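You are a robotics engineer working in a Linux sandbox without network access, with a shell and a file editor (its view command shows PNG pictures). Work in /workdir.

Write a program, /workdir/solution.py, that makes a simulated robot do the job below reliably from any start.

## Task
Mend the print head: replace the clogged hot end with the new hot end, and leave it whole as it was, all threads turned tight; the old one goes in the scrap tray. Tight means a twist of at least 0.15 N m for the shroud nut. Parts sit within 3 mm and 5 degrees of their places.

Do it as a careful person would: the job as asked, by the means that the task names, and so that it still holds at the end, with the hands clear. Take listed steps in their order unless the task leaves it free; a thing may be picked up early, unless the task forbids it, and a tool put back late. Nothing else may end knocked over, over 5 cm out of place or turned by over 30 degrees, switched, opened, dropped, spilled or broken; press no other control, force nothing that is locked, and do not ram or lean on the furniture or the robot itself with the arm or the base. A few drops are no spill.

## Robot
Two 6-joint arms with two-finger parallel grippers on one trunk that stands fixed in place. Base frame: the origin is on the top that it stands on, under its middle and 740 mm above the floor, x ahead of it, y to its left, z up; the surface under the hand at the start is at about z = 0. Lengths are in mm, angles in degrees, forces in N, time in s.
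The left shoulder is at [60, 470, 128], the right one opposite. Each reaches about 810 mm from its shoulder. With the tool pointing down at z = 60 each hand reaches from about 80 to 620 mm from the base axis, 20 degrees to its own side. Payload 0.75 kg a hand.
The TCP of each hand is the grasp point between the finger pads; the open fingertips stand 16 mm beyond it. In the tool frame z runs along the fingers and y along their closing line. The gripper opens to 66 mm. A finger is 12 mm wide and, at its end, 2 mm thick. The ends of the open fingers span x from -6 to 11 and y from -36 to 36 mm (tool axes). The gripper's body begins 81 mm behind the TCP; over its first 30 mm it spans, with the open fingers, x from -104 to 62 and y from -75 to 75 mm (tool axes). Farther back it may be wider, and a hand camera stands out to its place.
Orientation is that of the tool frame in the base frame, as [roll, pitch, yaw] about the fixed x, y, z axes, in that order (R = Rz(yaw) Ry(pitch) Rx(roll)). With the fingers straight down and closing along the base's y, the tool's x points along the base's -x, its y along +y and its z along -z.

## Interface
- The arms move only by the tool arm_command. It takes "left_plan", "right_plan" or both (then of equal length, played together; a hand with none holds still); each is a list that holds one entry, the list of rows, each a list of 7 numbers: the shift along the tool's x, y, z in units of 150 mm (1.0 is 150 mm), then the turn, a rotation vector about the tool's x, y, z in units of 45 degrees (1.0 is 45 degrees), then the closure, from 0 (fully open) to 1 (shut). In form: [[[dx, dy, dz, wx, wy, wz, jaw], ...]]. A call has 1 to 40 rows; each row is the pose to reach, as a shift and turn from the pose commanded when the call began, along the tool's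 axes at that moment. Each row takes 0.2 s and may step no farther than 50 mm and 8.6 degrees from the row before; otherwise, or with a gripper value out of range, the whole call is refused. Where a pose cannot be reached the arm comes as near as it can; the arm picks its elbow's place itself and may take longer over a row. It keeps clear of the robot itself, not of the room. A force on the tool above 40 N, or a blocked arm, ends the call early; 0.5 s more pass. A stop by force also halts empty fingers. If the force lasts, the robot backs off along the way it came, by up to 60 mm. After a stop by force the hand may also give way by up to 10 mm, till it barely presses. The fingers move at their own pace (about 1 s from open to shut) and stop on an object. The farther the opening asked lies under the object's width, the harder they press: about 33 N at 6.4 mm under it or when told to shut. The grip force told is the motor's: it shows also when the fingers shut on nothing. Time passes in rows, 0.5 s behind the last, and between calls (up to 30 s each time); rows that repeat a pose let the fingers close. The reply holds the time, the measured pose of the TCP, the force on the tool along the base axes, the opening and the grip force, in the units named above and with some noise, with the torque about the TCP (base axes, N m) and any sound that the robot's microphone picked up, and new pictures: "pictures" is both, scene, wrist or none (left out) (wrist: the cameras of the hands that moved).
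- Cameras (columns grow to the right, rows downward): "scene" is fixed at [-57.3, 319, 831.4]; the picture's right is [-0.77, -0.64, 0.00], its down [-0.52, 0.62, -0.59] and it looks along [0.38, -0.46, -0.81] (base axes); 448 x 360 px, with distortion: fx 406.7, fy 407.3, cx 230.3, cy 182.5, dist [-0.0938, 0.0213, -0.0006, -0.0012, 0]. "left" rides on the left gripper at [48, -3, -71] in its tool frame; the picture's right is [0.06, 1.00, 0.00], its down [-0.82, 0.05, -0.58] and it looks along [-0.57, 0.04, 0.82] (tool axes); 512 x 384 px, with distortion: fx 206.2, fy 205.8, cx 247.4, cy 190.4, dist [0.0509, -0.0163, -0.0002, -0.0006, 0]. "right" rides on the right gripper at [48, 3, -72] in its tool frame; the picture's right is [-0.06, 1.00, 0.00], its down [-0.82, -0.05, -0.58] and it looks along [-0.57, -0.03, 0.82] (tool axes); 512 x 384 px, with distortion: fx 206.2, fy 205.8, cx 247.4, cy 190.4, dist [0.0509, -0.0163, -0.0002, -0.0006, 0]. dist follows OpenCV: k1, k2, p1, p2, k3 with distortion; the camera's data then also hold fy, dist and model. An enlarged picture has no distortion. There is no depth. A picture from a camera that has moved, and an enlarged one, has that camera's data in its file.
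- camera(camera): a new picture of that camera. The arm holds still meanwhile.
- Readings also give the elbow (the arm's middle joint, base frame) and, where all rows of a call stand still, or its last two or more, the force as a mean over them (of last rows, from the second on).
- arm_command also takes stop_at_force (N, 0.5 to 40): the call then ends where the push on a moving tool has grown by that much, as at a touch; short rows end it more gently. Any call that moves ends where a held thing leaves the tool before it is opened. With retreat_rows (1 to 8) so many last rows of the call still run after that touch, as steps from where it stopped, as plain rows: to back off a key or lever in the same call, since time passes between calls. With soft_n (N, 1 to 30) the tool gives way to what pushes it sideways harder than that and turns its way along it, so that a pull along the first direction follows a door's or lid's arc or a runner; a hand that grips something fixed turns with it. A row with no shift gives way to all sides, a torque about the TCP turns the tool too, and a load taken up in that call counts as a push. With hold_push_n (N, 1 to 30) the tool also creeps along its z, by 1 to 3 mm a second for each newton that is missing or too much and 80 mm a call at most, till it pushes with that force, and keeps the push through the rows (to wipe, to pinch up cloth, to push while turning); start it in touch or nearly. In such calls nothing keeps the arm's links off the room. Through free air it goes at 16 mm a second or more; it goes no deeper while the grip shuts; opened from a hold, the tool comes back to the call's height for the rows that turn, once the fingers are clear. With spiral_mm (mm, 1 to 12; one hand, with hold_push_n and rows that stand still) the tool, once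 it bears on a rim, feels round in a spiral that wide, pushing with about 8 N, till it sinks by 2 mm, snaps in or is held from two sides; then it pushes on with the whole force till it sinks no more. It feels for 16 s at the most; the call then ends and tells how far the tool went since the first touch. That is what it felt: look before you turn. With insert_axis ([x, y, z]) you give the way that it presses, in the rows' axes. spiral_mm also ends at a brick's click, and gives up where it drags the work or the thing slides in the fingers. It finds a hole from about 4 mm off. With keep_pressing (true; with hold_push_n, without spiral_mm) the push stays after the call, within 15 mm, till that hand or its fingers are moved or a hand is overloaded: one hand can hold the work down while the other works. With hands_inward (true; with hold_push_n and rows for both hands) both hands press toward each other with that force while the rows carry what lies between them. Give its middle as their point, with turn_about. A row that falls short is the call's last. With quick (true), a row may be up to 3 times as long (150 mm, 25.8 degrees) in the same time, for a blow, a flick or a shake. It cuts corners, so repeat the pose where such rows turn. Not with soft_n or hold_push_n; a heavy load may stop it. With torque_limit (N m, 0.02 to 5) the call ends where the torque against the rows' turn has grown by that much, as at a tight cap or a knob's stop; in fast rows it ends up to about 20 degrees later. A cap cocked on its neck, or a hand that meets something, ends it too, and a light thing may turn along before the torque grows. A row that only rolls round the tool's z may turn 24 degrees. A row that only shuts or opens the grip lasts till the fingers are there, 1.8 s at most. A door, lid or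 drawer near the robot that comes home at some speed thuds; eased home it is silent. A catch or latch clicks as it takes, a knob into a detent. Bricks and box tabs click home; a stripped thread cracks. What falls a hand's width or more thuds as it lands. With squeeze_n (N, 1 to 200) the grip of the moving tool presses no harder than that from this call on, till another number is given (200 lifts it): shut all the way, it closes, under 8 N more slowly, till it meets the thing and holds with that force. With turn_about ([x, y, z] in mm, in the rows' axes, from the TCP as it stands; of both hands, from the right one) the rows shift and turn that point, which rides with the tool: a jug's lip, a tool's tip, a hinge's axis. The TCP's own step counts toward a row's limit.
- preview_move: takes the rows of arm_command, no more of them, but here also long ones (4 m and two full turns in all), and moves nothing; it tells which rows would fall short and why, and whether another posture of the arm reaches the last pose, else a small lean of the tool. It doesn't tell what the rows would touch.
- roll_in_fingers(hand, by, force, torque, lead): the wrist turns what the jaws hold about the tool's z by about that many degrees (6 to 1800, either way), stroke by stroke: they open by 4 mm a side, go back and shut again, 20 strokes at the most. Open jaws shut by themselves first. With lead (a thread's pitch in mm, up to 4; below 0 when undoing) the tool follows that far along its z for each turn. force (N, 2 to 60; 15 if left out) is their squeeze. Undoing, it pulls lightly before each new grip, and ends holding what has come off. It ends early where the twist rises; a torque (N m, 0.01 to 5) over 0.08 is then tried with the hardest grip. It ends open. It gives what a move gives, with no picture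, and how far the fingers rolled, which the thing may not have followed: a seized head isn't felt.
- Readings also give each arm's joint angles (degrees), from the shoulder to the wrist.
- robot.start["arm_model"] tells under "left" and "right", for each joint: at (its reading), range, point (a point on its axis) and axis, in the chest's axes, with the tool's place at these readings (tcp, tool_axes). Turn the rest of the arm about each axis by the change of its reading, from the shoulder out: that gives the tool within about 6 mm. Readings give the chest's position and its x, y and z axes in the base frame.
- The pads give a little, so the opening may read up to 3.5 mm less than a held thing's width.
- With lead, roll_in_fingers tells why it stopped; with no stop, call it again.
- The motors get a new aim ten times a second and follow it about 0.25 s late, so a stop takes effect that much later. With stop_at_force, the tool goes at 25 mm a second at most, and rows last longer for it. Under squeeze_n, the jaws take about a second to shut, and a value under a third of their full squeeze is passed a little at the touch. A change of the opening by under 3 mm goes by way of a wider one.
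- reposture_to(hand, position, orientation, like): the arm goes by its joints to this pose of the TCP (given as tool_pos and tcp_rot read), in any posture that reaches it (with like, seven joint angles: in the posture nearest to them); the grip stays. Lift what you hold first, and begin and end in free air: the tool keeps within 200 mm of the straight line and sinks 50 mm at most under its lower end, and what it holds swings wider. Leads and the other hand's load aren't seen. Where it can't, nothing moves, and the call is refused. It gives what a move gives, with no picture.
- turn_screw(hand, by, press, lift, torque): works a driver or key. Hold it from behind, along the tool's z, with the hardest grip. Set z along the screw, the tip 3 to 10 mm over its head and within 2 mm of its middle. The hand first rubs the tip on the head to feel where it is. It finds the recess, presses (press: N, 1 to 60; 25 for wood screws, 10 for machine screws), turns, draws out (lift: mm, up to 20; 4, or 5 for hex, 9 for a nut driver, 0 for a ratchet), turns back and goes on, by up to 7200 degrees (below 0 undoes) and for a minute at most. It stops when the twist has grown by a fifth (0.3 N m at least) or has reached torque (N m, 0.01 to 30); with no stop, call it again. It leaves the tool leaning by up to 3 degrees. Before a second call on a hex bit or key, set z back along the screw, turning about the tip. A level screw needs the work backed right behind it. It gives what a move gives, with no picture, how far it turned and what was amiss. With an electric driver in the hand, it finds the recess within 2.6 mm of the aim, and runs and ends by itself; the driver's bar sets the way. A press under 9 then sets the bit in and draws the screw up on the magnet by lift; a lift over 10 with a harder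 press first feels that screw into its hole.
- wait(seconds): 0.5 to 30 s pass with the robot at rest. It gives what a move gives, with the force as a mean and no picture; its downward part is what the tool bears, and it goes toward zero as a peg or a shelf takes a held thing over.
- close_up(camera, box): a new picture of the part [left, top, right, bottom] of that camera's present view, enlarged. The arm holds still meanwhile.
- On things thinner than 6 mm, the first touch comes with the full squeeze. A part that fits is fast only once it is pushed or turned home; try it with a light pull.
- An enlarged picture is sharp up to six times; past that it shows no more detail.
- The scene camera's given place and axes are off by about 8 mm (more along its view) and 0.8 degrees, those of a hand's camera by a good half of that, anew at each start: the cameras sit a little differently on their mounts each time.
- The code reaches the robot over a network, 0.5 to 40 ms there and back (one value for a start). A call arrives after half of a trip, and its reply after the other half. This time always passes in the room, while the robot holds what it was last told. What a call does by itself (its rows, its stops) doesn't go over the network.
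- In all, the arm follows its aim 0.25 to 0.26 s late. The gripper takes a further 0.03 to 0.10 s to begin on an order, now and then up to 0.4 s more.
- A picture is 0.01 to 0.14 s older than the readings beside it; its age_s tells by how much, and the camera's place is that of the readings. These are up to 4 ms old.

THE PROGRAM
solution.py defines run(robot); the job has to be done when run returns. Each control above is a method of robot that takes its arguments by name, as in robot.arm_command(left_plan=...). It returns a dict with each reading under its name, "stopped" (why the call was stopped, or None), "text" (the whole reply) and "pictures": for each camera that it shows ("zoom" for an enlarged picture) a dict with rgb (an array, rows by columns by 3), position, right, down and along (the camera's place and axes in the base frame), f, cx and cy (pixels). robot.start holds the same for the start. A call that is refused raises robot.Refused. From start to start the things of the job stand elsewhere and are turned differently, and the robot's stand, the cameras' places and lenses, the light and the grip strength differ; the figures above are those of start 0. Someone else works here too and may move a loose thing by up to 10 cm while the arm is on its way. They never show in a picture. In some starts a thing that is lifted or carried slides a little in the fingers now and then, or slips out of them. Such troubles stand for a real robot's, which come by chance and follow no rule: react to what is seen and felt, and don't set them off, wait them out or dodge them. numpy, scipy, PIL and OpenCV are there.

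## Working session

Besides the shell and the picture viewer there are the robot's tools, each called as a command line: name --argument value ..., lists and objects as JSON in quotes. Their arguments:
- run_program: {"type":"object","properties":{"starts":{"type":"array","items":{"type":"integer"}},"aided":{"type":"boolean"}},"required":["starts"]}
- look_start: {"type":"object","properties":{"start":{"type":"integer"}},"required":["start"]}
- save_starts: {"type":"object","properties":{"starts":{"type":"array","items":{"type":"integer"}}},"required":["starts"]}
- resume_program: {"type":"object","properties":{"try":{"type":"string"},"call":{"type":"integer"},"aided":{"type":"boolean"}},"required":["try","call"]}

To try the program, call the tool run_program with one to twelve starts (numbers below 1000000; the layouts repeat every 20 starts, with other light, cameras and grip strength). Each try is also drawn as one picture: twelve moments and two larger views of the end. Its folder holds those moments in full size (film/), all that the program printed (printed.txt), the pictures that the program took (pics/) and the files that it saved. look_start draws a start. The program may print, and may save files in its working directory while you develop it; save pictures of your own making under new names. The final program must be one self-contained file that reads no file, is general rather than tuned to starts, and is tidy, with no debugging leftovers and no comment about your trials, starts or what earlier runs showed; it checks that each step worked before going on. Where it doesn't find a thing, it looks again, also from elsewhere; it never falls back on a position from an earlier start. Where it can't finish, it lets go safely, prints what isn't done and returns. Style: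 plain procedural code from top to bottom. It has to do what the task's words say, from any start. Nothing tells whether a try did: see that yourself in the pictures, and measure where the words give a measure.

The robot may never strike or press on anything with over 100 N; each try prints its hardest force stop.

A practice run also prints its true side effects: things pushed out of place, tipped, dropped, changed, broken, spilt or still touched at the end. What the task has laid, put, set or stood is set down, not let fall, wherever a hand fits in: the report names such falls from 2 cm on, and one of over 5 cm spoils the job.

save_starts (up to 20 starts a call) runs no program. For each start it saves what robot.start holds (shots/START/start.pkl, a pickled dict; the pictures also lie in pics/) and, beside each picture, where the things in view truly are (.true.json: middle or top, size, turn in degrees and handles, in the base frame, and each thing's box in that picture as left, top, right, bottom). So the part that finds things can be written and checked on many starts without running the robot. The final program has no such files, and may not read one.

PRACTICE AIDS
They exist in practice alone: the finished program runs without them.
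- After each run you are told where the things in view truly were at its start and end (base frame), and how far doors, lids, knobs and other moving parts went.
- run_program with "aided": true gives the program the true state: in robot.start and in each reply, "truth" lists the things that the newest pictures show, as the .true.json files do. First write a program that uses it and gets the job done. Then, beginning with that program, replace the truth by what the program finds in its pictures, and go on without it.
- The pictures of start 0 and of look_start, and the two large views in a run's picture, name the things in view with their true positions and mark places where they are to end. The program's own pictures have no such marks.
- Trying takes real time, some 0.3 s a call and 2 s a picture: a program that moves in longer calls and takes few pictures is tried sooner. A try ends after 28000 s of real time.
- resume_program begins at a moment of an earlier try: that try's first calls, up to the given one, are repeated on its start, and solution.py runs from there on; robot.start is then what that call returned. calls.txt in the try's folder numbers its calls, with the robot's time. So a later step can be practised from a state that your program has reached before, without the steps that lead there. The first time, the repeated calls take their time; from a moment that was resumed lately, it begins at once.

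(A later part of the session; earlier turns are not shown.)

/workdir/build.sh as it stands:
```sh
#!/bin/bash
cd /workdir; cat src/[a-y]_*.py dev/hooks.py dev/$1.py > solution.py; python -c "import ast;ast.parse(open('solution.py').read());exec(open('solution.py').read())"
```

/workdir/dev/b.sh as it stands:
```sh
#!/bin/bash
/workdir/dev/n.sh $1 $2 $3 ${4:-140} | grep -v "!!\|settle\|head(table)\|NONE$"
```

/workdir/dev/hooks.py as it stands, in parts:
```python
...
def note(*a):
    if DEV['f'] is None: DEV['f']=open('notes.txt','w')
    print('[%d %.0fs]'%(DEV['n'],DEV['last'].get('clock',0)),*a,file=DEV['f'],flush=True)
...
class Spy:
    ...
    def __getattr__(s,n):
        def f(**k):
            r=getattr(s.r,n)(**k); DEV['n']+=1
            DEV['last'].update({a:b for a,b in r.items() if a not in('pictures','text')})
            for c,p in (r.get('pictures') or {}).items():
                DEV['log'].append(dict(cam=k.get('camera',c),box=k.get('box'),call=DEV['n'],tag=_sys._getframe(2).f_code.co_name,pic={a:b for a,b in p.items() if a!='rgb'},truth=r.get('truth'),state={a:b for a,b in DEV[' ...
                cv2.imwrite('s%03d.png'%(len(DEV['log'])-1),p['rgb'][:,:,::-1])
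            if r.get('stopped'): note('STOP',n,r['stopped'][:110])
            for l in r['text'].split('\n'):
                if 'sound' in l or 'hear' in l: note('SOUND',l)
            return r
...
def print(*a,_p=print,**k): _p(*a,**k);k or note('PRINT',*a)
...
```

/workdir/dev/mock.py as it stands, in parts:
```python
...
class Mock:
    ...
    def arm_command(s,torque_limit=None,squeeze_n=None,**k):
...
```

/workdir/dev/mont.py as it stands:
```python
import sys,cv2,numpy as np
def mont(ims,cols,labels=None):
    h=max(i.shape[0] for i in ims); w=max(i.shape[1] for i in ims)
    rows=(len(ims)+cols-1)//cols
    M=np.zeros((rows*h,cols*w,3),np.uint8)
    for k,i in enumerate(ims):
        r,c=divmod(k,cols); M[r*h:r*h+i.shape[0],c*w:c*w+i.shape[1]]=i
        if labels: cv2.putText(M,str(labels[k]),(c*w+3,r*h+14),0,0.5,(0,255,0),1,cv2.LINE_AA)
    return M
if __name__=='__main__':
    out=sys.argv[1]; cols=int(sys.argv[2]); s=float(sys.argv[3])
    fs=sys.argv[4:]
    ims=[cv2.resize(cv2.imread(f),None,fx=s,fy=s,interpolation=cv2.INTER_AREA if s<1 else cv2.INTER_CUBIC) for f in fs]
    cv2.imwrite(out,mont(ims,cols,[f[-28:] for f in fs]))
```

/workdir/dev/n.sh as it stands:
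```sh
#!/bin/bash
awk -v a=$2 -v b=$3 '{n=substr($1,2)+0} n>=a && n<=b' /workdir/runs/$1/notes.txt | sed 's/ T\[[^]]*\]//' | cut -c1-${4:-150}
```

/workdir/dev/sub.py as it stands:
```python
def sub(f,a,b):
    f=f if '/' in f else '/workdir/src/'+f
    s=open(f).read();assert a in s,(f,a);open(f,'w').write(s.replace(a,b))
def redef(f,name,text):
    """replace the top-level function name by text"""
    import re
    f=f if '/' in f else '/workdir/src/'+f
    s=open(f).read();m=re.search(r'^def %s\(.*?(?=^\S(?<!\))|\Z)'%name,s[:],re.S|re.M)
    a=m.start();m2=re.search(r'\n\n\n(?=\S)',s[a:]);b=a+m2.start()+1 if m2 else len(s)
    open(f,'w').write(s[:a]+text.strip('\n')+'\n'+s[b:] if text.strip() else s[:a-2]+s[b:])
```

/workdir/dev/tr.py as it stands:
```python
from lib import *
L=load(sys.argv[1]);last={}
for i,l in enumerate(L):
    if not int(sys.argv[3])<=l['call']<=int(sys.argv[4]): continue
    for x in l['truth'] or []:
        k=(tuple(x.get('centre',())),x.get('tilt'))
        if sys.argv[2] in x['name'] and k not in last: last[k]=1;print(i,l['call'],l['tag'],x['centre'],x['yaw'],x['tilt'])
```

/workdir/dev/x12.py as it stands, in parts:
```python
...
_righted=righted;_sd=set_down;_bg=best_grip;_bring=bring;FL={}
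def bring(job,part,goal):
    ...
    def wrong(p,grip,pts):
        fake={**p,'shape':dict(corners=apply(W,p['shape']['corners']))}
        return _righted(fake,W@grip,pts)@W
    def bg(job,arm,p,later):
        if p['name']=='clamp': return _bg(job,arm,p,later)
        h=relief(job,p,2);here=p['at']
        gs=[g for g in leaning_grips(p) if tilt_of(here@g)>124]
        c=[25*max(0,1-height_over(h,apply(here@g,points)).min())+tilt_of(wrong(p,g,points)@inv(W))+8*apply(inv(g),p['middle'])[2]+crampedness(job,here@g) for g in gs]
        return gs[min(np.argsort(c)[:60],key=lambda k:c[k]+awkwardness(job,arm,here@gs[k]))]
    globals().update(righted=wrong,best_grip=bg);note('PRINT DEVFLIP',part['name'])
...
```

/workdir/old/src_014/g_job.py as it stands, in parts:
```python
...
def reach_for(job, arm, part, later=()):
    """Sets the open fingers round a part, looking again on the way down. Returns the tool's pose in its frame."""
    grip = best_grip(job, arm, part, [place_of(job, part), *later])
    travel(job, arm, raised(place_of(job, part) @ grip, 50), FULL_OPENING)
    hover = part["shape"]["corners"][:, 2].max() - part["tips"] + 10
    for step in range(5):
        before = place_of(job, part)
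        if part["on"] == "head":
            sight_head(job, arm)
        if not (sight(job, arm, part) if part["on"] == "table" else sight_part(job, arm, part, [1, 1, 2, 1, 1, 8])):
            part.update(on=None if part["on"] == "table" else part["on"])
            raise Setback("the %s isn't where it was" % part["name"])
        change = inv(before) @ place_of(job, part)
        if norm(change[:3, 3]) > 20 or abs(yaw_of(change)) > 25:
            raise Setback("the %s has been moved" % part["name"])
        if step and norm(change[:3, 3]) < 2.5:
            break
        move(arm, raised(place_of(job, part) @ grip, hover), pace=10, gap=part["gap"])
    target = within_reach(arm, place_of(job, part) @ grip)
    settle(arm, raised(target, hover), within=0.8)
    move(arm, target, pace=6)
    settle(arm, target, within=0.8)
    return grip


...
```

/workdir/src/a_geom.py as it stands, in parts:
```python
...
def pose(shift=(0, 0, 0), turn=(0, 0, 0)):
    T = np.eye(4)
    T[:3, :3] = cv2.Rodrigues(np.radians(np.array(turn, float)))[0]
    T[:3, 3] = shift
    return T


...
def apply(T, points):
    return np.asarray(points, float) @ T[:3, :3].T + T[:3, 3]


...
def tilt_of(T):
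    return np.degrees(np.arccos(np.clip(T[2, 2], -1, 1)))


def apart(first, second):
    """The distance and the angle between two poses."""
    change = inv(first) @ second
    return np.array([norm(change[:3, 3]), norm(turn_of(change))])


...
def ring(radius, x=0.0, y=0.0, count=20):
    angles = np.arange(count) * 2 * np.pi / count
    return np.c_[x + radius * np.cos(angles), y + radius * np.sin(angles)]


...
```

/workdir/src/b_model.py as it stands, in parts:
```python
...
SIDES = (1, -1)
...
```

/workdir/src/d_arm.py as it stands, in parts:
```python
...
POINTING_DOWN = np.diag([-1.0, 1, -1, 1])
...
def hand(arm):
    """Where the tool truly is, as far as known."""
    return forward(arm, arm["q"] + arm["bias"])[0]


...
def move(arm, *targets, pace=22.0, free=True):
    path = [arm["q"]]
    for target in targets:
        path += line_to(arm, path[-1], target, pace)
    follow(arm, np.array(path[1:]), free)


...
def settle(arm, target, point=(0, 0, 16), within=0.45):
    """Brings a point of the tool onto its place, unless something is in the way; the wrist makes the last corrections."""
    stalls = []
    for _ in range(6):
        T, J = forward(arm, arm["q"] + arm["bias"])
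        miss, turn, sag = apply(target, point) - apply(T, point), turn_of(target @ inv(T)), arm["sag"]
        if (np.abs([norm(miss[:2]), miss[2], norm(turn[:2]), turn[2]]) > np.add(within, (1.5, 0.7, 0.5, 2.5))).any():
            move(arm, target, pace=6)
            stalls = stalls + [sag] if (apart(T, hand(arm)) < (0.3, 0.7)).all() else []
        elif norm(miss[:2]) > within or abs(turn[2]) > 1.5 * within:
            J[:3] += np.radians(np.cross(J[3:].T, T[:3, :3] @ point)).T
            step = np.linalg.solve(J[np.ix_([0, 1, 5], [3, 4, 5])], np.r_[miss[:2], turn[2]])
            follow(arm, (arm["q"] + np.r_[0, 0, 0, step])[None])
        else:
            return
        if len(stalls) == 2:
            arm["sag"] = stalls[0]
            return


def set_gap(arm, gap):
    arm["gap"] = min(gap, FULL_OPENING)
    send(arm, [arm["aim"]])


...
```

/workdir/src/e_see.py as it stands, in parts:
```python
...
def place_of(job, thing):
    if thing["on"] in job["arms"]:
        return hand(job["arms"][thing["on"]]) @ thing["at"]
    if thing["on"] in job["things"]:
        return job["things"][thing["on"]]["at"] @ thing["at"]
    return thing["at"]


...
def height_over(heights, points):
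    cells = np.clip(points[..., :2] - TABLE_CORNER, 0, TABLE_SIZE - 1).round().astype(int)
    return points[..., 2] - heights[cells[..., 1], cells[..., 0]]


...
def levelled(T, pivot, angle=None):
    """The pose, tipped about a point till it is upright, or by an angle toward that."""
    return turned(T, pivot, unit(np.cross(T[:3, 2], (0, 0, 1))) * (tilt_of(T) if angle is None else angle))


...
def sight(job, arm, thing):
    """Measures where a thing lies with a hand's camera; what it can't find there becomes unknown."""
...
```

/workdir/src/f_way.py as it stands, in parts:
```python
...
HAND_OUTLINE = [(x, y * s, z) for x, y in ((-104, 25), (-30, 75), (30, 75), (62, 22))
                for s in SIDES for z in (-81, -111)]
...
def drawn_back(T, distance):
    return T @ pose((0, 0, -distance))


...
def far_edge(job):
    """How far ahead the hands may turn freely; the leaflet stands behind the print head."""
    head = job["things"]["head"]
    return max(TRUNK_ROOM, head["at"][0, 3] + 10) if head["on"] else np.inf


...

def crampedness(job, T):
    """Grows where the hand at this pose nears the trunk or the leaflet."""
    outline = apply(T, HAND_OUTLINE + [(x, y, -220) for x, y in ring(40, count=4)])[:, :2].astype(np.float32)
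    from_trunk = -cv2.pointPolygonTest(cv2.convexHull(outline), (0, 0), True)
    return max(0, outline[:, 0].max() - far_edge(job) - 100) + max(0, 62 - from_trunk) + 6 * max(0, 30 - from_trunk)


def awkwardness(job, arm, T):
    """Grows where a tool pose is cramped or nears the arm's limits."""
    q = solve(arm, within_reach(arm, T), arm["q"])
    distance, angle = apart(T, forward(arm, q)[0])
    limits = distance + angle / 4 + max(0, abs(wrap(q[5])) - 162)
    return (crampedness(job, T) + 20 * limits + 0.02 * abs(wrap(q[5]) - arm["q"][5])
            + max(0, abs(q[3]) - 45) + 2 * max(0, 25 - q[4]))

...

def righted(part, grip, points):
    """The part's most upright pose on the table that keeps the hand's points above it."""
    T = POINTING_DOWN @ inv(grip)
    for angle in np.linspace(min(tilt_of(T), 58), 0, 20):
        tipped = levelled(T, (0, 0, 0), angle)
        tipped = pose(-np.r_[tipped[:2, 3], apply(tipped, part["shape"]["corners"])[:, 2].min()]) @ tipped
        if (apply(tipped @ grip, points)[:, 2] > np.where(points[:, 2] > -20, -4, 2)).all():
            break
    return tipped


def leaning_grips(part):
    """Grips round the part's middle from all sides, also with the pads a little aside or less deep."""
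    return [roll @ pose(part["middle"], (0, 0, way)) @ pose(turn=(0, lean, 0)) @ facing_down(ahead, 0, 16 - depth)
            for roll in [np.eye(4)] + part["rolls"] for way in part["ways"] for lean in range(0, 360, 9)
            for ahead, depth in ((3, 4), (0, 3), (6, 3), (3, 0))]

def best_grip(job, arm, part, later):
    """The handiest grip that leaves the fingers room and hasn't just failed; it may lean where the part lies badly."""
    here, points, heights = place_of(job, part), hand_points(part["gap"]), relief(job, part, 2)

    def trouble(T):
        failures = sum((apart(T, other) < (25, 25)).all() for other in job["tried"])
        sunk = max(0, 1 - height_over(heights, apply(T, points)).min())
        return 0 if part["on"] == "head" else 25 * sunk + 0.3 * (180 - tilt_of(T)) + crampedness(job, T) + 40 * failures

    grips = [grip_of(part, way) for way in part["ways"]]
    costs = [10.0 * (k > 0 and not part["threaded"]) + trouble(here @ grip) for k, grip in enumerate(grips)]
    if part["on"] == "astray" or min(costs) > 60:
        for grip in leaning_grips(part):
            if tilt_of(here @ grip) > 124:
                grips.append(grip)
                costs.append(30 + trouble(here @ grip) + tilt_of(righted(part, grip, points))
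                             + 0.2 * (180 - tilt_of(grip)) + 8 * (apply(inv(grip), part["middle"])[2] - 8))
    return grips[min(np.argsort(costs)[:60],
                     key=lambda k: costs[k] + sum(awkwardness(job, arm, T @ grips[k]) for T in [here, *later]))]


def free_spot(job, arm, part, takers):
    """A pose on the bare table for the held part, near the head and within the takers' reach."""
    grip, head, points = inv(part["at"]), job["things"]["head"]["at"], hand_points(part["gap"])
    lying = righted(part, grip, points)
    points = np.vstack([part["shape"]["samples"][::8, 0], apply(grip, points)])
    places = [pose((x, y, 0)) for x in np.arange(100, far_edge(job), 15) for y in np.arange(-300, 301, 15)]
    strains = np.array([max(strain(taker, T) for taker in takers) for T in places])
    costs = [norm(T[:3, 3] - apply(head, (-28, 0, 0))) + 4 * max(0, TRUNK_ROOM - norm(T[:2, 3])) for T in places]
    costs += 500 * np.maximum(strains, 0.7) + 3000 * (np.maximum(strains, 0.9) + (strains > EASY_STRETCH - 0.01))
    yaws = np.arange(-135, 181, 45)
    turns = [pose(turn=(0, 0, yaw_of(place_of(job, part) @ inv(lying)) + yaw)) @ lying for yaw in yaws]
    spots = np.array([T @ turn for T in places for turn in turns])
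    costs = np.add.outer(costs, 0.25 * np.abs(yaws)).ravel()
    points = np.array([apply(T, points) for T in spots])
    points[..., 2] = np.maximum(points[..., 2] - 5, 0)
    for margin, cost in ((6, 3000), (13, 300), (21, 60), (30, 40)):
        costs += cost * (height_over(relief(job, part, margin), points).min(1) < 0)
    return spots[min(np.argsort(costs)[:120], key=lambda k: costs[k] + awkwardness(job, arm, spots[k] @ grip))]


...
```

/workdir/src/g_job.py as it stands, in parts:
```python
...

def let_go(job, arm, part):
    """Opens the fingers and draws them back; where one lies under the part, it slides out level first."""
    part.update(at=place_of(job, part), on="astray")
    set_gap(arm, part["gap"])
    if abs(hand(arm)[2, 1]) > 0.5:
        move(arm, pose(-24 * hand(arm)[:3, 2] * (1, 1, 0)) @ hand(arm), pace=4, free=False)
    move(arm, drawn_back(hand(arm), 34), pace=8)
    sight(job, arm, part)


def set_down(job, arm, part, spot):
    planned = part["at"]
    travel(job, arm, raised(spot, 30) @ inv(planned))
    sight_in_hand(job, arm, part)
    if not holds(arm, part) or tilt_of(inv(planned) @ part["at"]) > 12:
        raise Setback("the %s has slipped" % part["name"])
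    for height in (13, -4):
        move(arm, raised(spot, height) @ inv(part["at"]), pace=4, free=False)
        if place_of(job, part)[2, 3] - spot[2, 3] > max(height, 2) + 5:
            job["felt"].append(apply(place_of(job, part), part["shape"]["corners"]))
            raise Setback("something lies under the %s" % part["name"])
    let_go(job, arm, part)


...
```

```bash
cd /workdir; dev/b.sh 022_start5 366 384 150; grep -n "^ *37[6-9]" runs/022_start5/calls.txt | cut -c1-600; echo; dev/b.sh 022_start0 412 437 150 | grep -v "None)"; grep "^ *43[12]" runs/022_start0/calls.txt | cut -c1-600
```

```text
[368 733s] measure #111 clamp(None) o0.94 0.6 0.6 o0.92 -> [-0.3  0.3 -0.7] [-0.6 -3.1 -1.4]
[368 733s] measure #111 clamp(None) 0.64 0.59 o0.91 -> [ 5.2 -0.4 -3.9] [  3.   -5.4 -20.8]
[368 733s] measure #111 clamp(None) 0.75 0.76 o0.90 -> [11.   2.3 -4.9] [-0.1 -5.8 27.2]
[368 733s] measure #111 clamp(None) o0.95 0.62 0.68 o0.91 -> [10.2 -4.3  5. ] [-1.2  5.7  2.2]
[368 733s] measure #111 clamp(None) 0.97 o0.98 -> [-0.4  0.4  1. ] [-1.8 -0.2 -1. ]
[368 733s] set_down === left clamp on astray [123.2 245.5   7.4] [-11.6 -89.3 -13.3]
[369 750s] move l [117.8 249.6  69. ] [ 0.1 -0.8 74.3] err [1.5 0.2 0.5] 
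[370 750s] measure #112 clamp(astray) 0.92 o0.97 -> [-0.6  1.4  2.1] [-0.7  0.4  4.9]
[371 752s] move l [117.3 253.   40.8] [-2.7  3.6 73.4] err [ 1.7 -1.5  1.2] 
[372 752s] measure #113 clamp(astray) 0.98 o0.98 -> [-0.  -1.4 -0. ] [-0.1  0.6 -2.2]
[373 754s] move l [115.  251.   18.6] [-0.5  2.1 72.9] err [ 0.4 -0.4 -0.3] 
[375 756s] move l [116.4 250.2  32.5] [-1.5  1.9 73. ] err [ 0.9 -0.9  1.8] F[1.3, -0.7, -1.0] op 14.6 ff 32.7
[375 756s] pick_up === left clamp on left [ 2.9 -7.  11.9] [-69.5  69.9  68.7]
[376 762s] move l [117.2 271.6  49.7] [ 28.   51.1 109.9] err [-0.2 -3.   2. ] 
[377 762s] measure #114 clamp(left) 0.96 o0.97 -> [-1.   0.  -0.9] [-0.3 -0.8 -2.5]
[378 764s] PRINT Setback: the left arm fell short.
[380 768s] move l [115.2 272.4 113.3] [ 27.8  52.2 110.2] err [-2.   1.3 -1.7] F[-0.2, -1.0, 0.5] op 14.6 ff 32.8
[381 771s] PRINT Setback: the left arm fell short.
[383 775s] move l [113.5 277.3 113. ] [ 33.9  57.2 109.1] err [-3.4  1.1 -2. ] F[-0.3, 0.3, 1.2] op 14.6 ff 33.0
[384 778s] PRINT Setback: the left arm fell short.
376:376 762.3 s arm_command
377:377 762.4 s close_up
378:378 763.9 s arm_command
379:379 764.9 s wait

[414 808s] set_down === left clamp on astray [271.2 255.4   5.8] [-15.   89.2  15.5]
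[415 821s] move l [294.9 211.5  72.9] [ 22.3  31.1 -67.7] err [ 0.  -1.   1.5] 
[416 821s] measure #117 clamp(astray) 0.92 o0.96 -> [-1.6 -0.4  2.6] [ 0.1 -0.3 -3.2]
[417 823s] move l [292.7 230.2  52.9] [ 20.9  27.8 -68.3] err [ 1.9 -0.6  0.8] 
[418 823s] measure #118 clamp(astray) 1.0 o0.98 -> [-0.1 -1.4 -0.5] [-0.1  0.   3.1]
[419 826s] move l [285.2 248.8  17.7] [ 22.8  30.8 -68. ] err [ 1.4 -0.9 -0.4] 
[422 830s] move l [284.  248.6  19.5] [ 22.5  30.8 -68. ] err [ 0.2 -1.2  1.4] 
[424 832s] move l [283.2 249.3  18.8] [ 22.2  31.3 -68.1] err [-0.6 -0.4  0.7] 
[426 835s] move l [284.5 248.9  31.8] [ 22.3  30.8 -68.4] err [ 1.  -0.2  1.1] F[0.5, -0.1, -1.3] op 14.7 ff 32.9
[426 835s] pick_up === left clamp on left [ 0.  -7.4 13.7] [-48.6 -94.8 -94.8]
[427 842s] move l [168.3  10.8  54.6] [ 54.8 -25.9 -45.8] err [-0.7  0.8 -3.4] 
[428 842s] measure #119 clamp(left) 0.95 o0.97 -> [ 0.3 -0.5 -0.6] [0.  0.3 1.6]
[429 844s] move l [168.9  10.5  40.9] [ 53.9 -27.4 -46.9] err [ 0.2 -0.5 -0.5] F[-0.1, 4.0, -1.0] op 14.7 ff 33.3
[430 846s] move l [170.2  10.7  30.4] [ 54.  -27.3 -46.7] err [ 1.5 -0.3  6. ] F[-0.5, 8.2, 2.3] op 14.7 ff 32.7
[432 850s] PRINT Setback: the left arm fell short.
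[433 853s] move l [166.4   7.1 108.4] [ 55.  -27.3 -47. ] err [-3.1 -1.9 -6.6] F[-0.5, 0.5, -0.6] op 25.5 ff 0.1
[434 860s] move l [200.6  33.7  71.7] [-33.9   5.4 -84.8] err [-4.7 -1.1 -5.5] 
[437 860s] PRINT Setback: the clamp lies elsewhere now.
431 848.4 s arm_command
432 849.5 s arm_command
```

```bash
cd /workdir; cat dev/withck.sh; cat > dev/x13.py <<'E'
def run(robot):
    T=pose(robot.start['left_tool_pos']);T[:3,:3]=Rotation.from_euler('xyz',robot.start['left_tcp_rot'],degrees=True).as_matrix()
    print(robot.start['left_joint angles'],T[:3,3])
    for dz in (10,17,34):
        d=T[:3,:3].T@(0,0,-dz)
        print(dz,robot.preview_move(left_plan=[[[*(d/150),0,0,0,1]]])['text'][:500])
    r=robot.arm_command(left_plan=[[[*(d/150*k/8),0,0,0,1] for k in range(1,9)]]);print(r['text'][:900])
E
./build.sh x13
```

```text
#!/bin/bash
# withck.sh xN RUN CALL START
cd /workdir; ./build.sh $1; python - $2 $3 $4 <<'P'
import sys,pickle,numpy as np,zlib,base64
run,call,start=sys.argv[1:]
s=pickle.load(open(f'shots/{start}/start.pkl','rb'));s.pop('truth',None)
for p in s['pictures'].values(): p['rgb']=np.zeros_like(p['rgb'])
z=lambda b:'__import__("zlib").decompress(__import__("base64").b64decode(%r))'%base64.b64encode(zlib.compress(b))
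open('solution.py','a').write('\nCK=%s\nSTART=%s\n'%(z(open(f'runs/{run}/ck_{int(call):03d}.pkl','rb').read()),z(pickle.dumps(s))))
P
```

resume_program --try "022_start5" --call 377

```text
start 5: the program ran to its end; ended at 763 s after 4 calls; force stops 0; side effects: ph clamp is still touched; picture: runs/023_start5/film.png
truly, at the start (base frame, mm): new hot end middle [195.0, -86.0, 11.0], turned -82.0 degrees; neck clamp middle [207.0, 60.0, 43.0], turned -90.0 degrees; cooling fan middle [179.0, 60.0, 46.0], turned -90.0 degrees; fan shroud middle [182.0, 60.0, 46.0], turned -90.0 degrees; shroud nut middle [207.0, 89.0, 62.0], turned -90.0 degrees; shroud nut middle [207.0, 31.0, 62.0], turned -90.0 degrees; clogged hot end middle [175.0, 60.0, 29.0], turned -90.0 degrees; scrap top [30.0, -167.0, 4.0], turned 147.0 degrees; leaflet middle [400.0, 5.0, 133.0], turned -94.0 degrees; scrap tray middle [30.0, -167.0, 12.0], turned 147.0 degrees
truly, at the end (base frame, mm): new hot end middle [175.0, 60.0, 29.0], turned -90.0 degrees; neck clamp middle [119.0, 267.0, 34.0], turned -64.0 degrees; cooling fan middle [187.0, 211.0, 20.0], turned -44.0 degrees; fan shroud middle [150.0, 168.0, 10.0], turned -42.0 degrees; shroud nut middle [108.0, 174.0, 11.0], turned 61.0 degrees; clogged hot end middle [27.0, -168.0, 15.0], turned -33.0 degrees; scrap top [30.0, -166.0, 4.0], turned 147.0 degrees; scrap tray middle [30.0, -166.0, 12.0], turned 147.0 degrees; leaflet middle [400.0, 5.0, 133.0], turned -94.0 degrees
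[35.2, -0.6, 0.0, 146.5, 43.1, 65.7, 123.7] [119.5 275.9  37.5]
10 every row is in reach
17 left hand would fall short: row 1 (row 1: the arm would meet the robot's body; short by 8.0 mm and 0.0 degrees; no clear posture reaches the last pose from here; it does with the tool turned by [7.0, -13.0, 0.0] degrees about the base axes)
34 left hand would fall short: row 1 (row 1: the arm would meet the robot's body; short by 25.0 mm and 0.0 degrees; no clear posture reaches the last pose from here; it does with the tool turned by [2.0, 13.0, -7.0] degrees about the base axes)
clock: 763.5
left_tool_pos: [120.4, 275.8, 31.4]
left_tcp_rot: [135.6, 0.4, -62.4]
left_wrist_force: [-0.5, 0.0, 2.5]
left_torque: [0.04, 0.1, -0.1]
left_opening: 14.6
left_finger_force: 32.6
left_joint angles: [35.2, 1.0, 0.0, 146.5, 43.4, 64.6, 122.3]
left_elbow: [113.1, 432.9, 427.0]
left hand out of reach, approached as far as the arm can: row 3 (row 3: the arm would meet the robot's body; short by 5.0 mm and 0.0 degrees)
right_tool_pos: [209.9, -380.7, 206.3]
right_tcp_rot: [-177.3, -0.6, 176.5]
right_wrist_force: [0.1, -0.1, -0.2]
right_torque: [-0.02, -0.04, 0.01]
right_opening: 32.9
right_finger_force: 0.0
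right_joint angles: [32.8, -34.0, 0.0, 124.8, -1.8, 91.3, 36.2]
right_elbow: [-38.9, -534.1, 410.0]
left joints allow a turn about the tool's z of: [0.0, -50.0]
chest position: [-0.1, -0.0, 127.9]
chest axes: [[1.0, 0.0, 0.0], [0.0, 1.0, 0.0], [0.0, 0.0, 1.0]]
```

View /workdir/runs/022_start0/film.png

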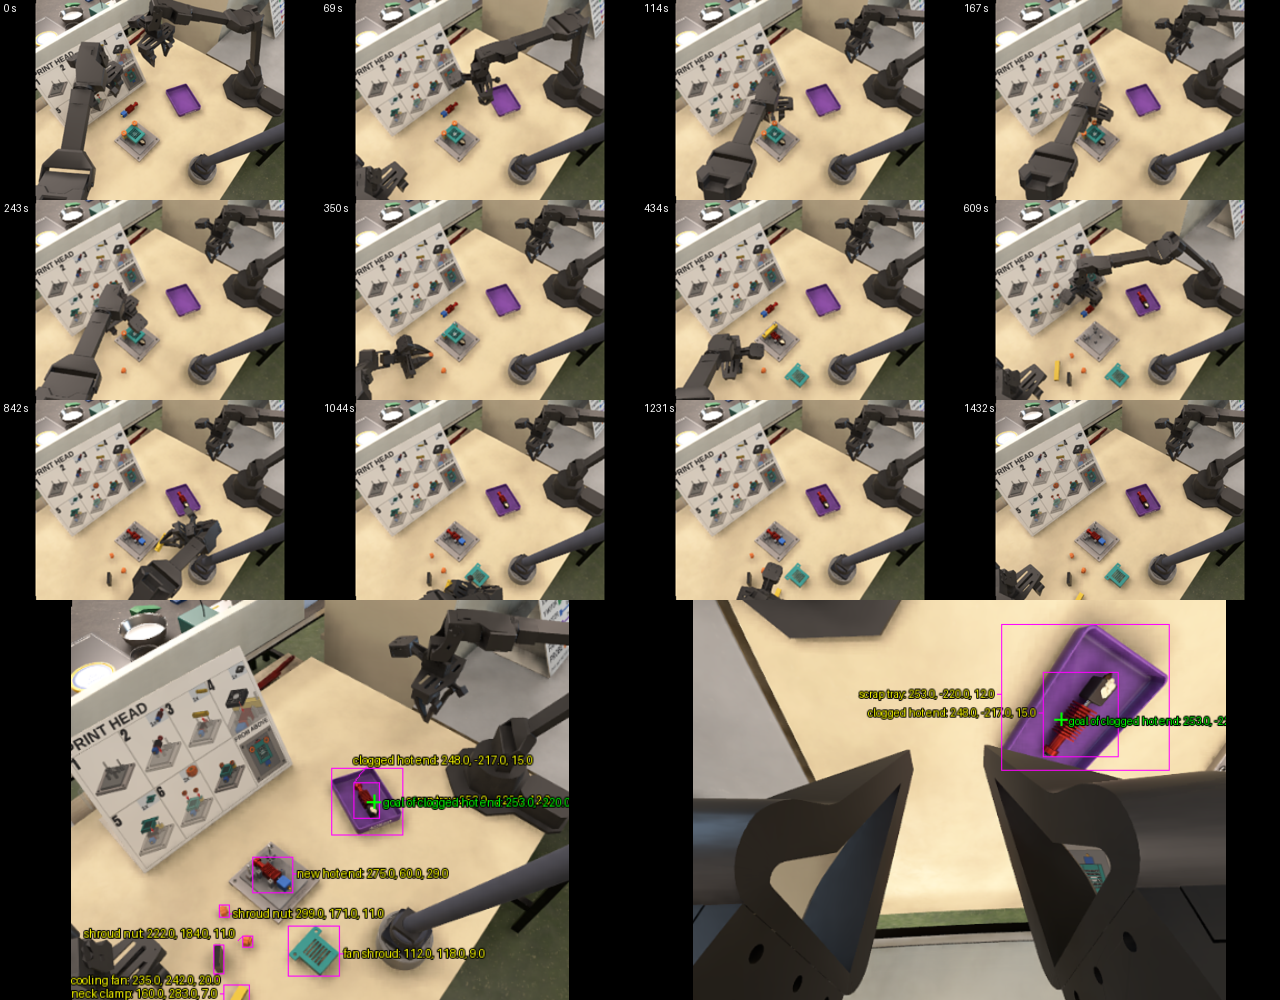

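```bash
cd /workdir; dev/b.sh 022_start0 176 187 150 | grep -v "None)"; grep "set_down\|fell short" runs/022_start0/notes.txt | grep -v '!!' | tail -32 | cut -c1-110 | head -20;  dev/b.sh 022_start0 570 584 150 | grep -v "None)"
```

```text
[176 384s] measure #50 shroud(astray) 0.86 o0.94 -> [-0.  -0.4 -0.4] [ 0.1 -0.3 -0.1]
[176 384s] set_down === left shroud on table [130.6 117.7   0.4] [-0.  -0.  -0.7]
[176 384s] PRINT DEVFLIP shroud
[177 389s] move l [194.6 116.3  65.3] [ 81.4  -0.  159.8] err [-0.8 -0.6  1.5] 
[178 389s] measure #51 shroud(table) 0.91 o0.97 -> [-0.8  2.   0.2] [ 0.  -0.  -0.2]
[179 392s] move l [171.9 117.4  49.1] [ 81.    0.  159.8] err [-0.1 -1.6  1.5] 
[180 392s] measure #52 shroud(table) 0.9 o0.96 -> [ 0.  -0.3 -0.1] [-0.  0.  0.]
[181 394s] move l [145.8 117.   31.8] [ -81.9   -1.6 -159. ] err [ 9.  -2.3  9.7] 
[182 396s] move l [144.7 116.9  31.6] [ -81.2   -1.6 -159.7] err [ 7.9 -2.4  9.6] 
[183 398s] move l [143.  116.9  31.6] [ -81.    -1.  -160.4] err [ 6.2 -2.4  9.6] 
[184 400s] move l [142.  116.5  31.6] [ -81.2   -0.9 -160.5] err [ 5.2 -2.8  9.6] 
[185 401s] move l [140.6 116.2  31.5] [ 81.2   1.  160.5] err [ 3.8 -3.1  9.5] 
[186 402s] STOP arm_command stopped in row 5 (left hand): the force on the tool passed its limit at 40 N (the readings are from after the 
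[186 402s] PRINT DEVFLIP over table 0.0 [([119.0, 116.0, 9.0], -88.0, 1), ([299.0, 171.0, 11.0], -26.0, 90), ([222.0, 184.0, 11.0], -63.0, 90)]
[186 402s] PRINT Setback: stopped in row 5 (left hand): the force on the tool passed its limit at 40 N (the readings are from after the stop); the com
[187 406s] move l [127.  117.  101.5] [ 78.9  -1.5 157.2] err [-12.7   1.3 -13.5] F[-0.2, 0.2, 1.5] op 65.7 ff 0.1
[187 406s] STEP True
[187 406s] CHECKPOINT bring fan table
[242 500s] set_down === left clamp on table [161.1 222.9   1.6] [ 0.  -0.  -0.5]
[260 526s] set_down === left clamp on astray [297.3 239.9   7.7] [-34.7  85.3  34.2]
[276 560s] set_down === left clogged hot end on table [175.9 -44.8   0.2] [ 0. -0. -1.]
[299 604s] set_down === right clogged hot end on tray [1.  1.4 4.7] [  0.5  -0.2 -90.3]
[333 662s] set_down === right new hot end on table [174.3 -46.   -0.7] [ 0.   0.  -0.4]
[393 762s] set_down === left clamp on astray [180.6 215.4  10.2] [-10.  -90.8  -9.4]
[414 808s] set_down === left clamp on astray [271.2 255.4   5.8] [-15.   89.2  15.5]
[432 850s] PRINT Setback: the left arm fell short.
[461 907s] set_down === left clamp on astray [286.3 249.1   5.8] [ 24.7 -87.4  24.7]
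[479 948s] set_down === left clamp on astray [308.1 245.8   7.4] [ 53.9 -77.1  53.9]
[500 1004s] set_down === left clamp on astray [300.7 231.4   7.4] [-52.4  79.   52.4]
[519 1051s] set_down === left clamp on astray [179.3 231.6   8.9] [ 19.3 -88.6  19.4]
[537 1092s] set_down === left clamp on astray [288.2 245.1   6.6] [-53.7  77.8  53.8]
[551 1127s] PRINT Setback: the left arm fell short.
[573 1176s] PRINT Setback: the left arm fell short.
[579 1187s] PRINT Setback: the left arm fell short.
[584 1196s] PRINT Setback: the left arm fell short.
[596 1217s] set_down === left clamp on astray [131.2 230.    9.4] [ 14.2 -89.7  14.6]
[613 1256s] set_down === left clamp on astray [170.1 285.7   6.4] [  9.7 -89.3   9.6]
[618 1274s] PRINT Setback: the left arm fell short.
[570 1172s] move l [168.   -8.   58.1] [ 52.9 -27.8 -49.8] err [-2.6 -1.1  4.3] 
[571 1172s] measure #161 clamp(left) 0.98 o0.97 -> [ 1.3 -0.2  0. ] [-0.6  0.4  0. ]
[572 1174s] move l [170.6  -6.9  38.6] [ 53.7 -27.9 -50.4] err [1.2 0.2 1.4] F[0.5, 4.6, -1.4] op 14.7 ff 33.2
[573 1176s] PRINT Setback: the left arm fell short.
[575 1180s] move l [166.9 -10.4 105.3] [ 53.6 -28.  -50.7] err [-3.8 -0.9 -9.7] F[-1.1, -3.4, -1.1] op 14.7 ff 33.0
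[576 1184s] move l [167.9  -7.   46.3] [ 53.7 -27.5 -50.9] err [-1.5  0.  -8.2] 
[577 1184s] measure #162 clamp(left) 1.0 o0.97 -> [0.2 0.  0. ] [-0.   0.1 -0.5]
[578 1186s] move l [168.7  -8.5  35.9] [ 53.2 -27.3 -50.6] err [-0.7 -1.3 -1.6] F[0.5, -1.5, -0.2] op 14.7 ff 32.3
[579 1187s] PRINT Setback: the left arm fell short.
[581 1191s] move l [165.4  -6.8 108.3] [ 54.5 -27.1 -51. ] err [-3.4  1.4 -6.7] F[-0.4, -5.5, -1.6] op 14.7 ff 33.3
[582 1195s] move l [167.1  -5.8  51.8] [ 54.4 -27.4 -51.3] err [-2.2  1.2 -2.9] 
[583 1195s] measure #163 clamp(left) 0.99 o0.97 -> [-0.1 -0.  -0. ] [-0.   0.2  0.1]
[584 1196s] PRINT Setback: the left arm fell short.
```

```bash
cd /workdir/dev; python - <<'E'
from sub import *
redef('f_way.py','crampedness','''
def crampedness(job, T):
    """Grows where the hand at this pose nears the leaflet, the trunk or a shoulder."""
    outline = apply(T, HAND_OUTLINE + [(x, y, -220) for x, y in ring(40, count=4)])[:, :2]
    hull = cv2.convexHull(outline.astype(np.float32))
    posts = [((0, 0), 30)] + [(arm["points"][0, :2], 80) for arm in job["arms"].values()]
    gap = min(-cv2.pointPolygonTest(hull, middle, True) - radius for middle, radius in posts)
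    return max(0, outline[:, 0].max() - far_edge(job) - 100) + max(0, 32 - gap) + 6 * max(0, -gap)


def failures(job, T):
    """How often the present step has gone wrong near this tool pose."""
    return sum((apart(T, other) < (50, 25)).all() for other in job["tried"])
''')
redef('f_way.py','righted','''
def righted(part, grip, points):
    """The part's most upright pose on the table that keeps the hand's points above it, and the tilt that is left.

    With a finger on its underside it is stood on one end instead, from where the next grip can right it.
    """
    footings = [pose(turn=(90 * s, 0, 0)) for s in SIDES] if abs(grip[2, 1]) > 0.7 else [np.eye(4)]
    footing = min(footings, key=lambda footing: tilt_of(POINTING_DOWN @ inv(grip) @ footing))
    T = POINTING_DOWN @ inv(grip) @ footing
    for angle in np.linspace(min(tilt_of(T), 58), 0, 20):
        tipped = levelled(T, (0, 0, 0), angle) @ inv(footing)
        tipped = pose(-np.r_[tipped[:2, 3], apply(tipped, part["shape"]["corners"])[:, 2].min()]) @ tipped
        if (apply(tipped @ grip, points)[:, 2] > np.where(points[:, 2] > -20, -4, 2)).all():
            break
    return tipped, tilt_of(T) - angle
''')
sub('f_way.py','''        failures = sum((apart(T, other) < (25, 25)).all() for other in job["tried"])
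        sunk = max(0, 1 - height_over(heights, apply(T, points)).min())
        return 0 if part["on"] == "head" else 25 * sunk + 0.3 * (180 - tilt_of(T)) + crampedness(job, T) + 40 * failures
''','''        if part["on"] == "head":
            return 0
        sunk = max(0, 1 - height_over(heights, apply(T, points)).min())
        return 25 * sunk + 0.3 * (180 - tilt_of(T)) + crampedness(job, T) + 40 * failures(job, T)
''')
sub('f_way.py','tilt_of(righted(part, grip, points))','righted(part, grip, points)[1]')
sub('f_way.py','lying = righted(part, grip, points)','lying = righted(part, grip, points)[0]')
sub('f_way.py','''    return spots[min(np.argsort(costs)[:120], key=lambda k: costs[k] + awkwardness(job, arm, spots[k] @ grip))]
''','''    tools = spots @ grip
    return spots[min(np.argsort(costs)[:120],
                     key=lambda k: costs[k] + awkwardness(job, arm, tools[k]) + 200 * failures(job, tools[k]))]
''')
redef('g_job.py','let_go','''
def let_go(job, arm, part):
    part.update(at=place_of(job, part), on="astray")
    job["tried"].clear()
    set_gap(arm, part["gap"])
    move(arm, drawn_back(hand(arm), 34), pace=8)
    sight(job, arm, part)
''')
sub('g_job.py','''    planned = part["at"]
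''','''    planned = part["at"]
    job["tried"].append(spot @ inv(planned))
''')
sub('d_arm.py','''            stalls = stalls + [sag] if (apart(T, hand(arm)) < (0.3, 0.7)).all() else []
''','''            held_up = miss[2] < -2.5 and hand(arm)[2, 3] > T[2, 3] - 0.4
            stalls = stalls + [sag] if held_up or (apart(T, hand(arm)) < (0.3, 0.7)).all() else []
''')
sub('/workdir/dev/x12.py','''        return _righted(fake,W@grip,pts)@W
''','''        if p['name']=='clamp':
            T=levelled(POINTING_DOWN@inv(W@grip),(0,0,0),53)@W
            return pose(-np.r_[T[:2,3],apply(T,p['shape']['corners'])[:,2].min()-9])@T,0
        return _righted(fake,W@grip,pts)[0]@W,0
''')
sub('/workdir/dev/x12.py','wrong(p,g,points)@inv(W)','wrong(p,g,points)[0]@inv(W)')
sub('/workdir/dev/hooks.py',"if 'sound' in l or 'hear' in l: note('SOUND',l)","if 'sound' in l or 'hear' in l or 'out of reach' in l: note('SOUND',l[-130:])")
E
cd ..; ./build.sh x12; cd dev; (timeout 400 python mock.py 0 > /tmp/m0.txt 2>&1 &  timeout 400 python mock.py 5 > /tmp/m5.txt 2>&1; wait); tail -n 15 /tmp/m0.txt /tmp/m5.txt;  grep -h "=== .* clamp" /tmp/mock[05]/notes.txt | cut -c1-150 | head -50
```

```text
==> /tmp/m0.txt <==
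Setback: the clamp doesn't go in.
Setback: the clamp doesn't go in.
Setback: the clamp doesn't go in.
Setback: the clamp doesn't go in.
Setback: the clamp doesn't go in.
Setback: the clamp doesn't go in.
Setback: the clamp doesn't go in.
Setback: the clamp doesn't go in.
Setback: the clamp doesn't go in.
Setback: the clamp doesn't go in.
Setback: the clamp doesn't go in.
Setback: the clamp doesn't go in.
Setback: the clamp doesn't go in.
Not done: fit the clamp; fit the fan; fit the shroud; tighten the left nut; tighten the right nut; check the tray.
mock 0 t 1344 calls 541 {'left nut': 153.8, 'right nut': 141.7, 'shroud': 136.7, 'fan': 134.9, 'clamp': 183.3, 'clogged hot end': 281.5, 'new hot end': 0.0} in tray [-0.18  0.11  3.9 ] {'left nut': 5, 'right nut': 5}

==> /tmp/m5.txt <==
Setback: the clamp doesn't go in.
Setback: the clamp doesn't go in.
Setback: the clamp doesn't go in.
Setback: the clamp doesn't go in.
Setback: the clamp doesn't go in.
Setback: the clamp doesn't go in.
Setback: the clamp doesn't go in.
Setback: the clamp doesn't go in.
Setback: the clamp doesn't go in.
Setback: the clamp doesn't go in.
Setback: the clamp doesn't go in.
Setback: the clamp doesn't go in.
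Setback: the clamp doesn't go in.
Not done: fit the clamp; fit the fan; fit the shroud; tighten the left nut; tighten the right nut; check the tray.
mock 5 t 1367 calls 550 {'left nut': 99.8, 'right nut': 189.1, 'shroud': 135.4, 'fan': 228.3, 'clamp': 203.4, 'clogged hot end': 271.9, 'new hot end': 0.0} in tray [-0.12 -0.02  3.9 ] {'left nut': 5, 'right nut': 5}
[220 384s] pick_up === left clamp on left [ 3.6  0.2 23.5] [-127.3 -127.2    0.1]
[227 395s] set_down === left clamp on table [279.7 239.7  -0.1] [  0.   -0.  -45.1]
[234 404s] pick_up === left clamp on left [ 3.8 -0.  23.4] [-127.3 -127.2    0.1]
[243 417s] set_down === left clamp on table [239.3 228.9  -1.6] [-0.   0.  45.6]
[339 577s] pick_up === left clamp on left [ 2.8 -8.1 11.8] [-76.9  55.8  55.8]
[347 592s] set_down === left clamp on None [249.8 209.7  33.9] [89.9 24.4 45.3]
[359 611s] pick_up === left clamp on left [ 8.7 -0.1 17.9] [-100.8 -100.9   41.8]
[366 625s] set_down === left clamp on table [265.  239.9  -0. ] [  0.    0.  -45.2]
[373 635s] pick_up === left clamp on left [ 3.3 -0.3 23.6] [-127.2 -127.3   -0.1]
[411 702s] set_down === left clamp on table [280.1 239.9  -0.1] [ -0.   0. -45.]
[418 710s] pick_up === left clamp on left [ 3.4 -0.1 23.4] [127.2 127.3   0. ]
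[456 778s] set_down === left clamp on table [280.  239.9  -0.1] [ -0.   -0.  -45.1]
[463 786s] pick_up === left clamp on left [ 3.4 -0.1 23.4] [127.3 127.3   0. ]
[500 850s] set_down === left clamp on table [280.  239.8  -0.1] [ -0.  -0. -45.]
[507 858s] pick_up === left clamp on left [ 3.6 -0.1 23.4] [-127.3 -127.3    0. ]
[545 926s] set_down === left clamp on table [280.  239.8  -0.1] [ -0.    0.  -44.9]
[552 934s] pick_up === left clamp on left [ 3.6 -0.1 23.4] [127.3 127.3   0. ]
[589 998s] set_down === left clamp on table [280.  239.8  -0.1] [ -0.   0. -45.]
[596 1006s] pick_up === left clamp on left [ 3.6 -0.1 23.4] [127.3 127.3   0. ]
[633 1070s] set_down === left clamp on table [280.  239.8  -0.1] [ -0.   0. -45.]
[640 1078s] pick_up === left clamp on left [ 3.6 -0.1 23.4] [127.3 127.2   0. ]
[678 1146s] set_down === left clamp on table [280.  239.8  -0.1] [ -0.   0. -45.]
[685 1154s] pick_up === left clamp on left [ 3.6 -0.1 23.4] [127.3 127.2   0. ]
[722 1218s] set_down === left clamp on table [280.  239.8  -0.1] [ -0.   0. -45.]
[729 1226s] pick_up === left clamp on left [ 3.5 -0.1 23.4] [-127.2 -127.3    0. ]
[766 1291s] set_down === left clamp on table [280.1 239.8  -0.1] [ -0.  -0. -45.]
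[773 1299s] pick_up === left clamp on left [ 3.5 -0.1 23.4] [-127.3 -127.3    0. ]
[795 1338s] set_down === left clamp on table [280.  239.8  -0.1] [ -0.   0. -45.]
[221 385s] pick_up === left clamp on left [ 3.6 -0.2 24.1] [-127.2 -127.3    0.1]
[228 397s] set_down === left clamp on table [115.1 239.8   0. ] [-0.  -0.  45.1]
[235 405s] pick_up === left clamp on left [ 3.6  0.1 23.4] [-127.3 -127.3    0. ]
[245 423s] set_down === left clamp on astray [ 96.  266.2  -1.5] [   6.9    3.6 -134.1]
[313 536s] pick_up === left clamp on left [ 3.1 -7.9 12. ] [-73.3  62.6  62.6]
[320 550s] set_down === left clamp on astray [115.3 224.8  32.4] [  -1.1 -126.9 -127. ]
[327 563s] pick_up === left clamp on left [-0.1 -7.8 13.1] [-86.8 -28.1 -28.3]
[334 574s] set_down === left clamp on astray [130.  134.9  36.9] [   0.6 -127.  -126.9]
[341 585s] pick_up === left clamp on left [ 3.1 -7.8 12.1] [-89.2  14.1  14.2]
[348 596s] set_down === left clamp on astray [130.2 224.9  37. ] [   0.6 -126.9 -127. ]
[355 606s] pick_up === left clamp on left [ 3.  -7.9 12. ] [-88.2  21.2  21.2]
[362 616s] set_down === left clamp on astray [130.2 224.9  37.1] [   0.6 -126.9 -127. ]
[369 629s] pick_up === left clamp on left [-3.9  0.2 15.5] [-88.7  88.7 -54.4]
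[378 643s] set_down === left clamp on table [102.4 239.7  -0.1] [-0.  -0.  90.6]
[386 659s] pick_up === left clamp on left [ 3.6  0.2 23.5] [127.3 127.3  -0.1]
[424 728s] set_down === left clamp on table [115.  239.8  -0.1] [-0.   0.  44.9]
[431 736s] pick_up === left clamp on left [ 3.5  0.2 23.4] [127.3 127.2  -0. ]
[468 801s] set_down === left clamp on table [115.  239.8  -0. ] [-0. -0. 45.]
[475 810s] pick_up === left clamp on left [ 3.5  0.2 23.4] [127.3 127.2  -0. ]
[512 875s] set_down === left clamp on table [115.  239.8   0. ] [-0.  -0.  44.9]
[519 883s] pick_up === left clamp on left [ 3.5  0.2 23.4] [127.3 127.2  -0. ]
[556 948s] set_down === left clamp on table [114.9 239.8  -0.1] [-0.   0.  44.9]
```

```bash
cd /workdir; grep "measure.*clamp" runs/022_start0/notes.txt | awk '{print $4,$5}' | uniq | tr '\n' ' ' | cut -c1-1200; echo; grep "measure.*clamp" runs/022_start7/notes.txt | awk '{print $4,$5}' | uniq | tr '\n' ' '; cd dev; python tr.py 022_start7 clamp 0 700 | tail -12
```

```text
#63 clamp(head) #65 clamp(head) #67 clamp(left) #68 clamp(astray) #69 clamp(table) #70 clamp(table) #71 clamp(left) #72 clamp(astray) #74 clamp(None) #105 clamp(astray) #106 clamp(astray) #107 clamp(left) #108 clamp(astray) #110 clamp(None) #111 clamp(astray) #112 clamp(astray) #113 clamp(left) #114 clamp(astray) #116 clamp(None) #117 clamp(astray) #118 clamp(astray) #119 clamp(left) #120 clamp(astray) #122 clamp(None) #123 clamp(astray) #124 clamp(astray) #125 clamp(left) #126 clamp(astray) #128 clamp(None) #129 clamp(astray) #130 clamp(astray) #131 clamp(left) #132 clamp(astray) #134 clamp(None) #135 clamp(astray) #136 clamp(astray) #137 clamp(left) #138 clamp(astray) #140 clamp(None) #141 clamp(astray) #142 clamp(astray) #143 clamp(left) #144 clamp(astray) #146 clamp(None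) #147 clamp(astray) #148 clamp(astray) #149 clamp(left) #150 clamp(astray) #152 clamp(None) #153 clamp(astray) #154 clamp(astray) #155 clamp(left) #156 clamp(astray) #158 clamp(None) #159 clamp(astray) #160 clamp(astray) #161 clamp(left) #162 clamp(left) #163 clamp(left) #164 clamp(left) #165 clamp(astray) #167 clamp(None) #168 clamp(astray) #169 clamp(astray) #170 clamp(left) #171 clamp(astray) #173 clamp(None

#68 clamp(head) #70 clamp(head) #72 clamp(left) #73 clamp(astray) #74 clamp(table) #75 clamp(table) #76 clamp(left) #77 clamp(astray) #79 clamp(None) #101 clamp(table) #102 clamp(table) #103 clamp(left) #105 clamp(left) #107 clamp(astray) 0 2 calibrate_camera [357.0, 60.0, 43.0] -90.0 0
72 257 sight_at [271.0, 241.0, 36.0] -90.0 1
73 262 sight_at [272.0, 240.0, 8.0] -90.0 0
76 271 sight_at [273.0, 227.0, 42.0] -45.0 56
77 277 sight_at [268.0, 220.0, 8.0] -44.0 0
103 364 sight_at [355.0, 61.0, 100.0] -90.0 1
105 367 sight_at [356.0, 60.0, 83.0] -90.0 1
```

```bash
cd /workdir; python dev/mv.py 022_start0 3 69 71 72 105 108 114 2>&1 | tail -3; cat dev/mv.py
```

```text
import cv2,glob,sys
sys.path.insert(0,'dev')
from mont import mont
run=sys.argv[1]; cols=int(sys.argv[2]); ids=[]
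for a in sys.argv[3:]:
    if '-' in a: x,y=a.split('-'); ids+=range(int(x),int(y)+1)
    else: ids.append(int(a))
d=glob.glob(f'runs/{run}*')[0]
ims=[cv2.rotate(cv2.imread(glob.glob(f'{d}/**/s{i:03d}.png',recursive=True)[0]),cv2.ROTATE_180) for i in ids]
cv2.imwrite('dev/m1.png',mont(ims,cols,ids))
```

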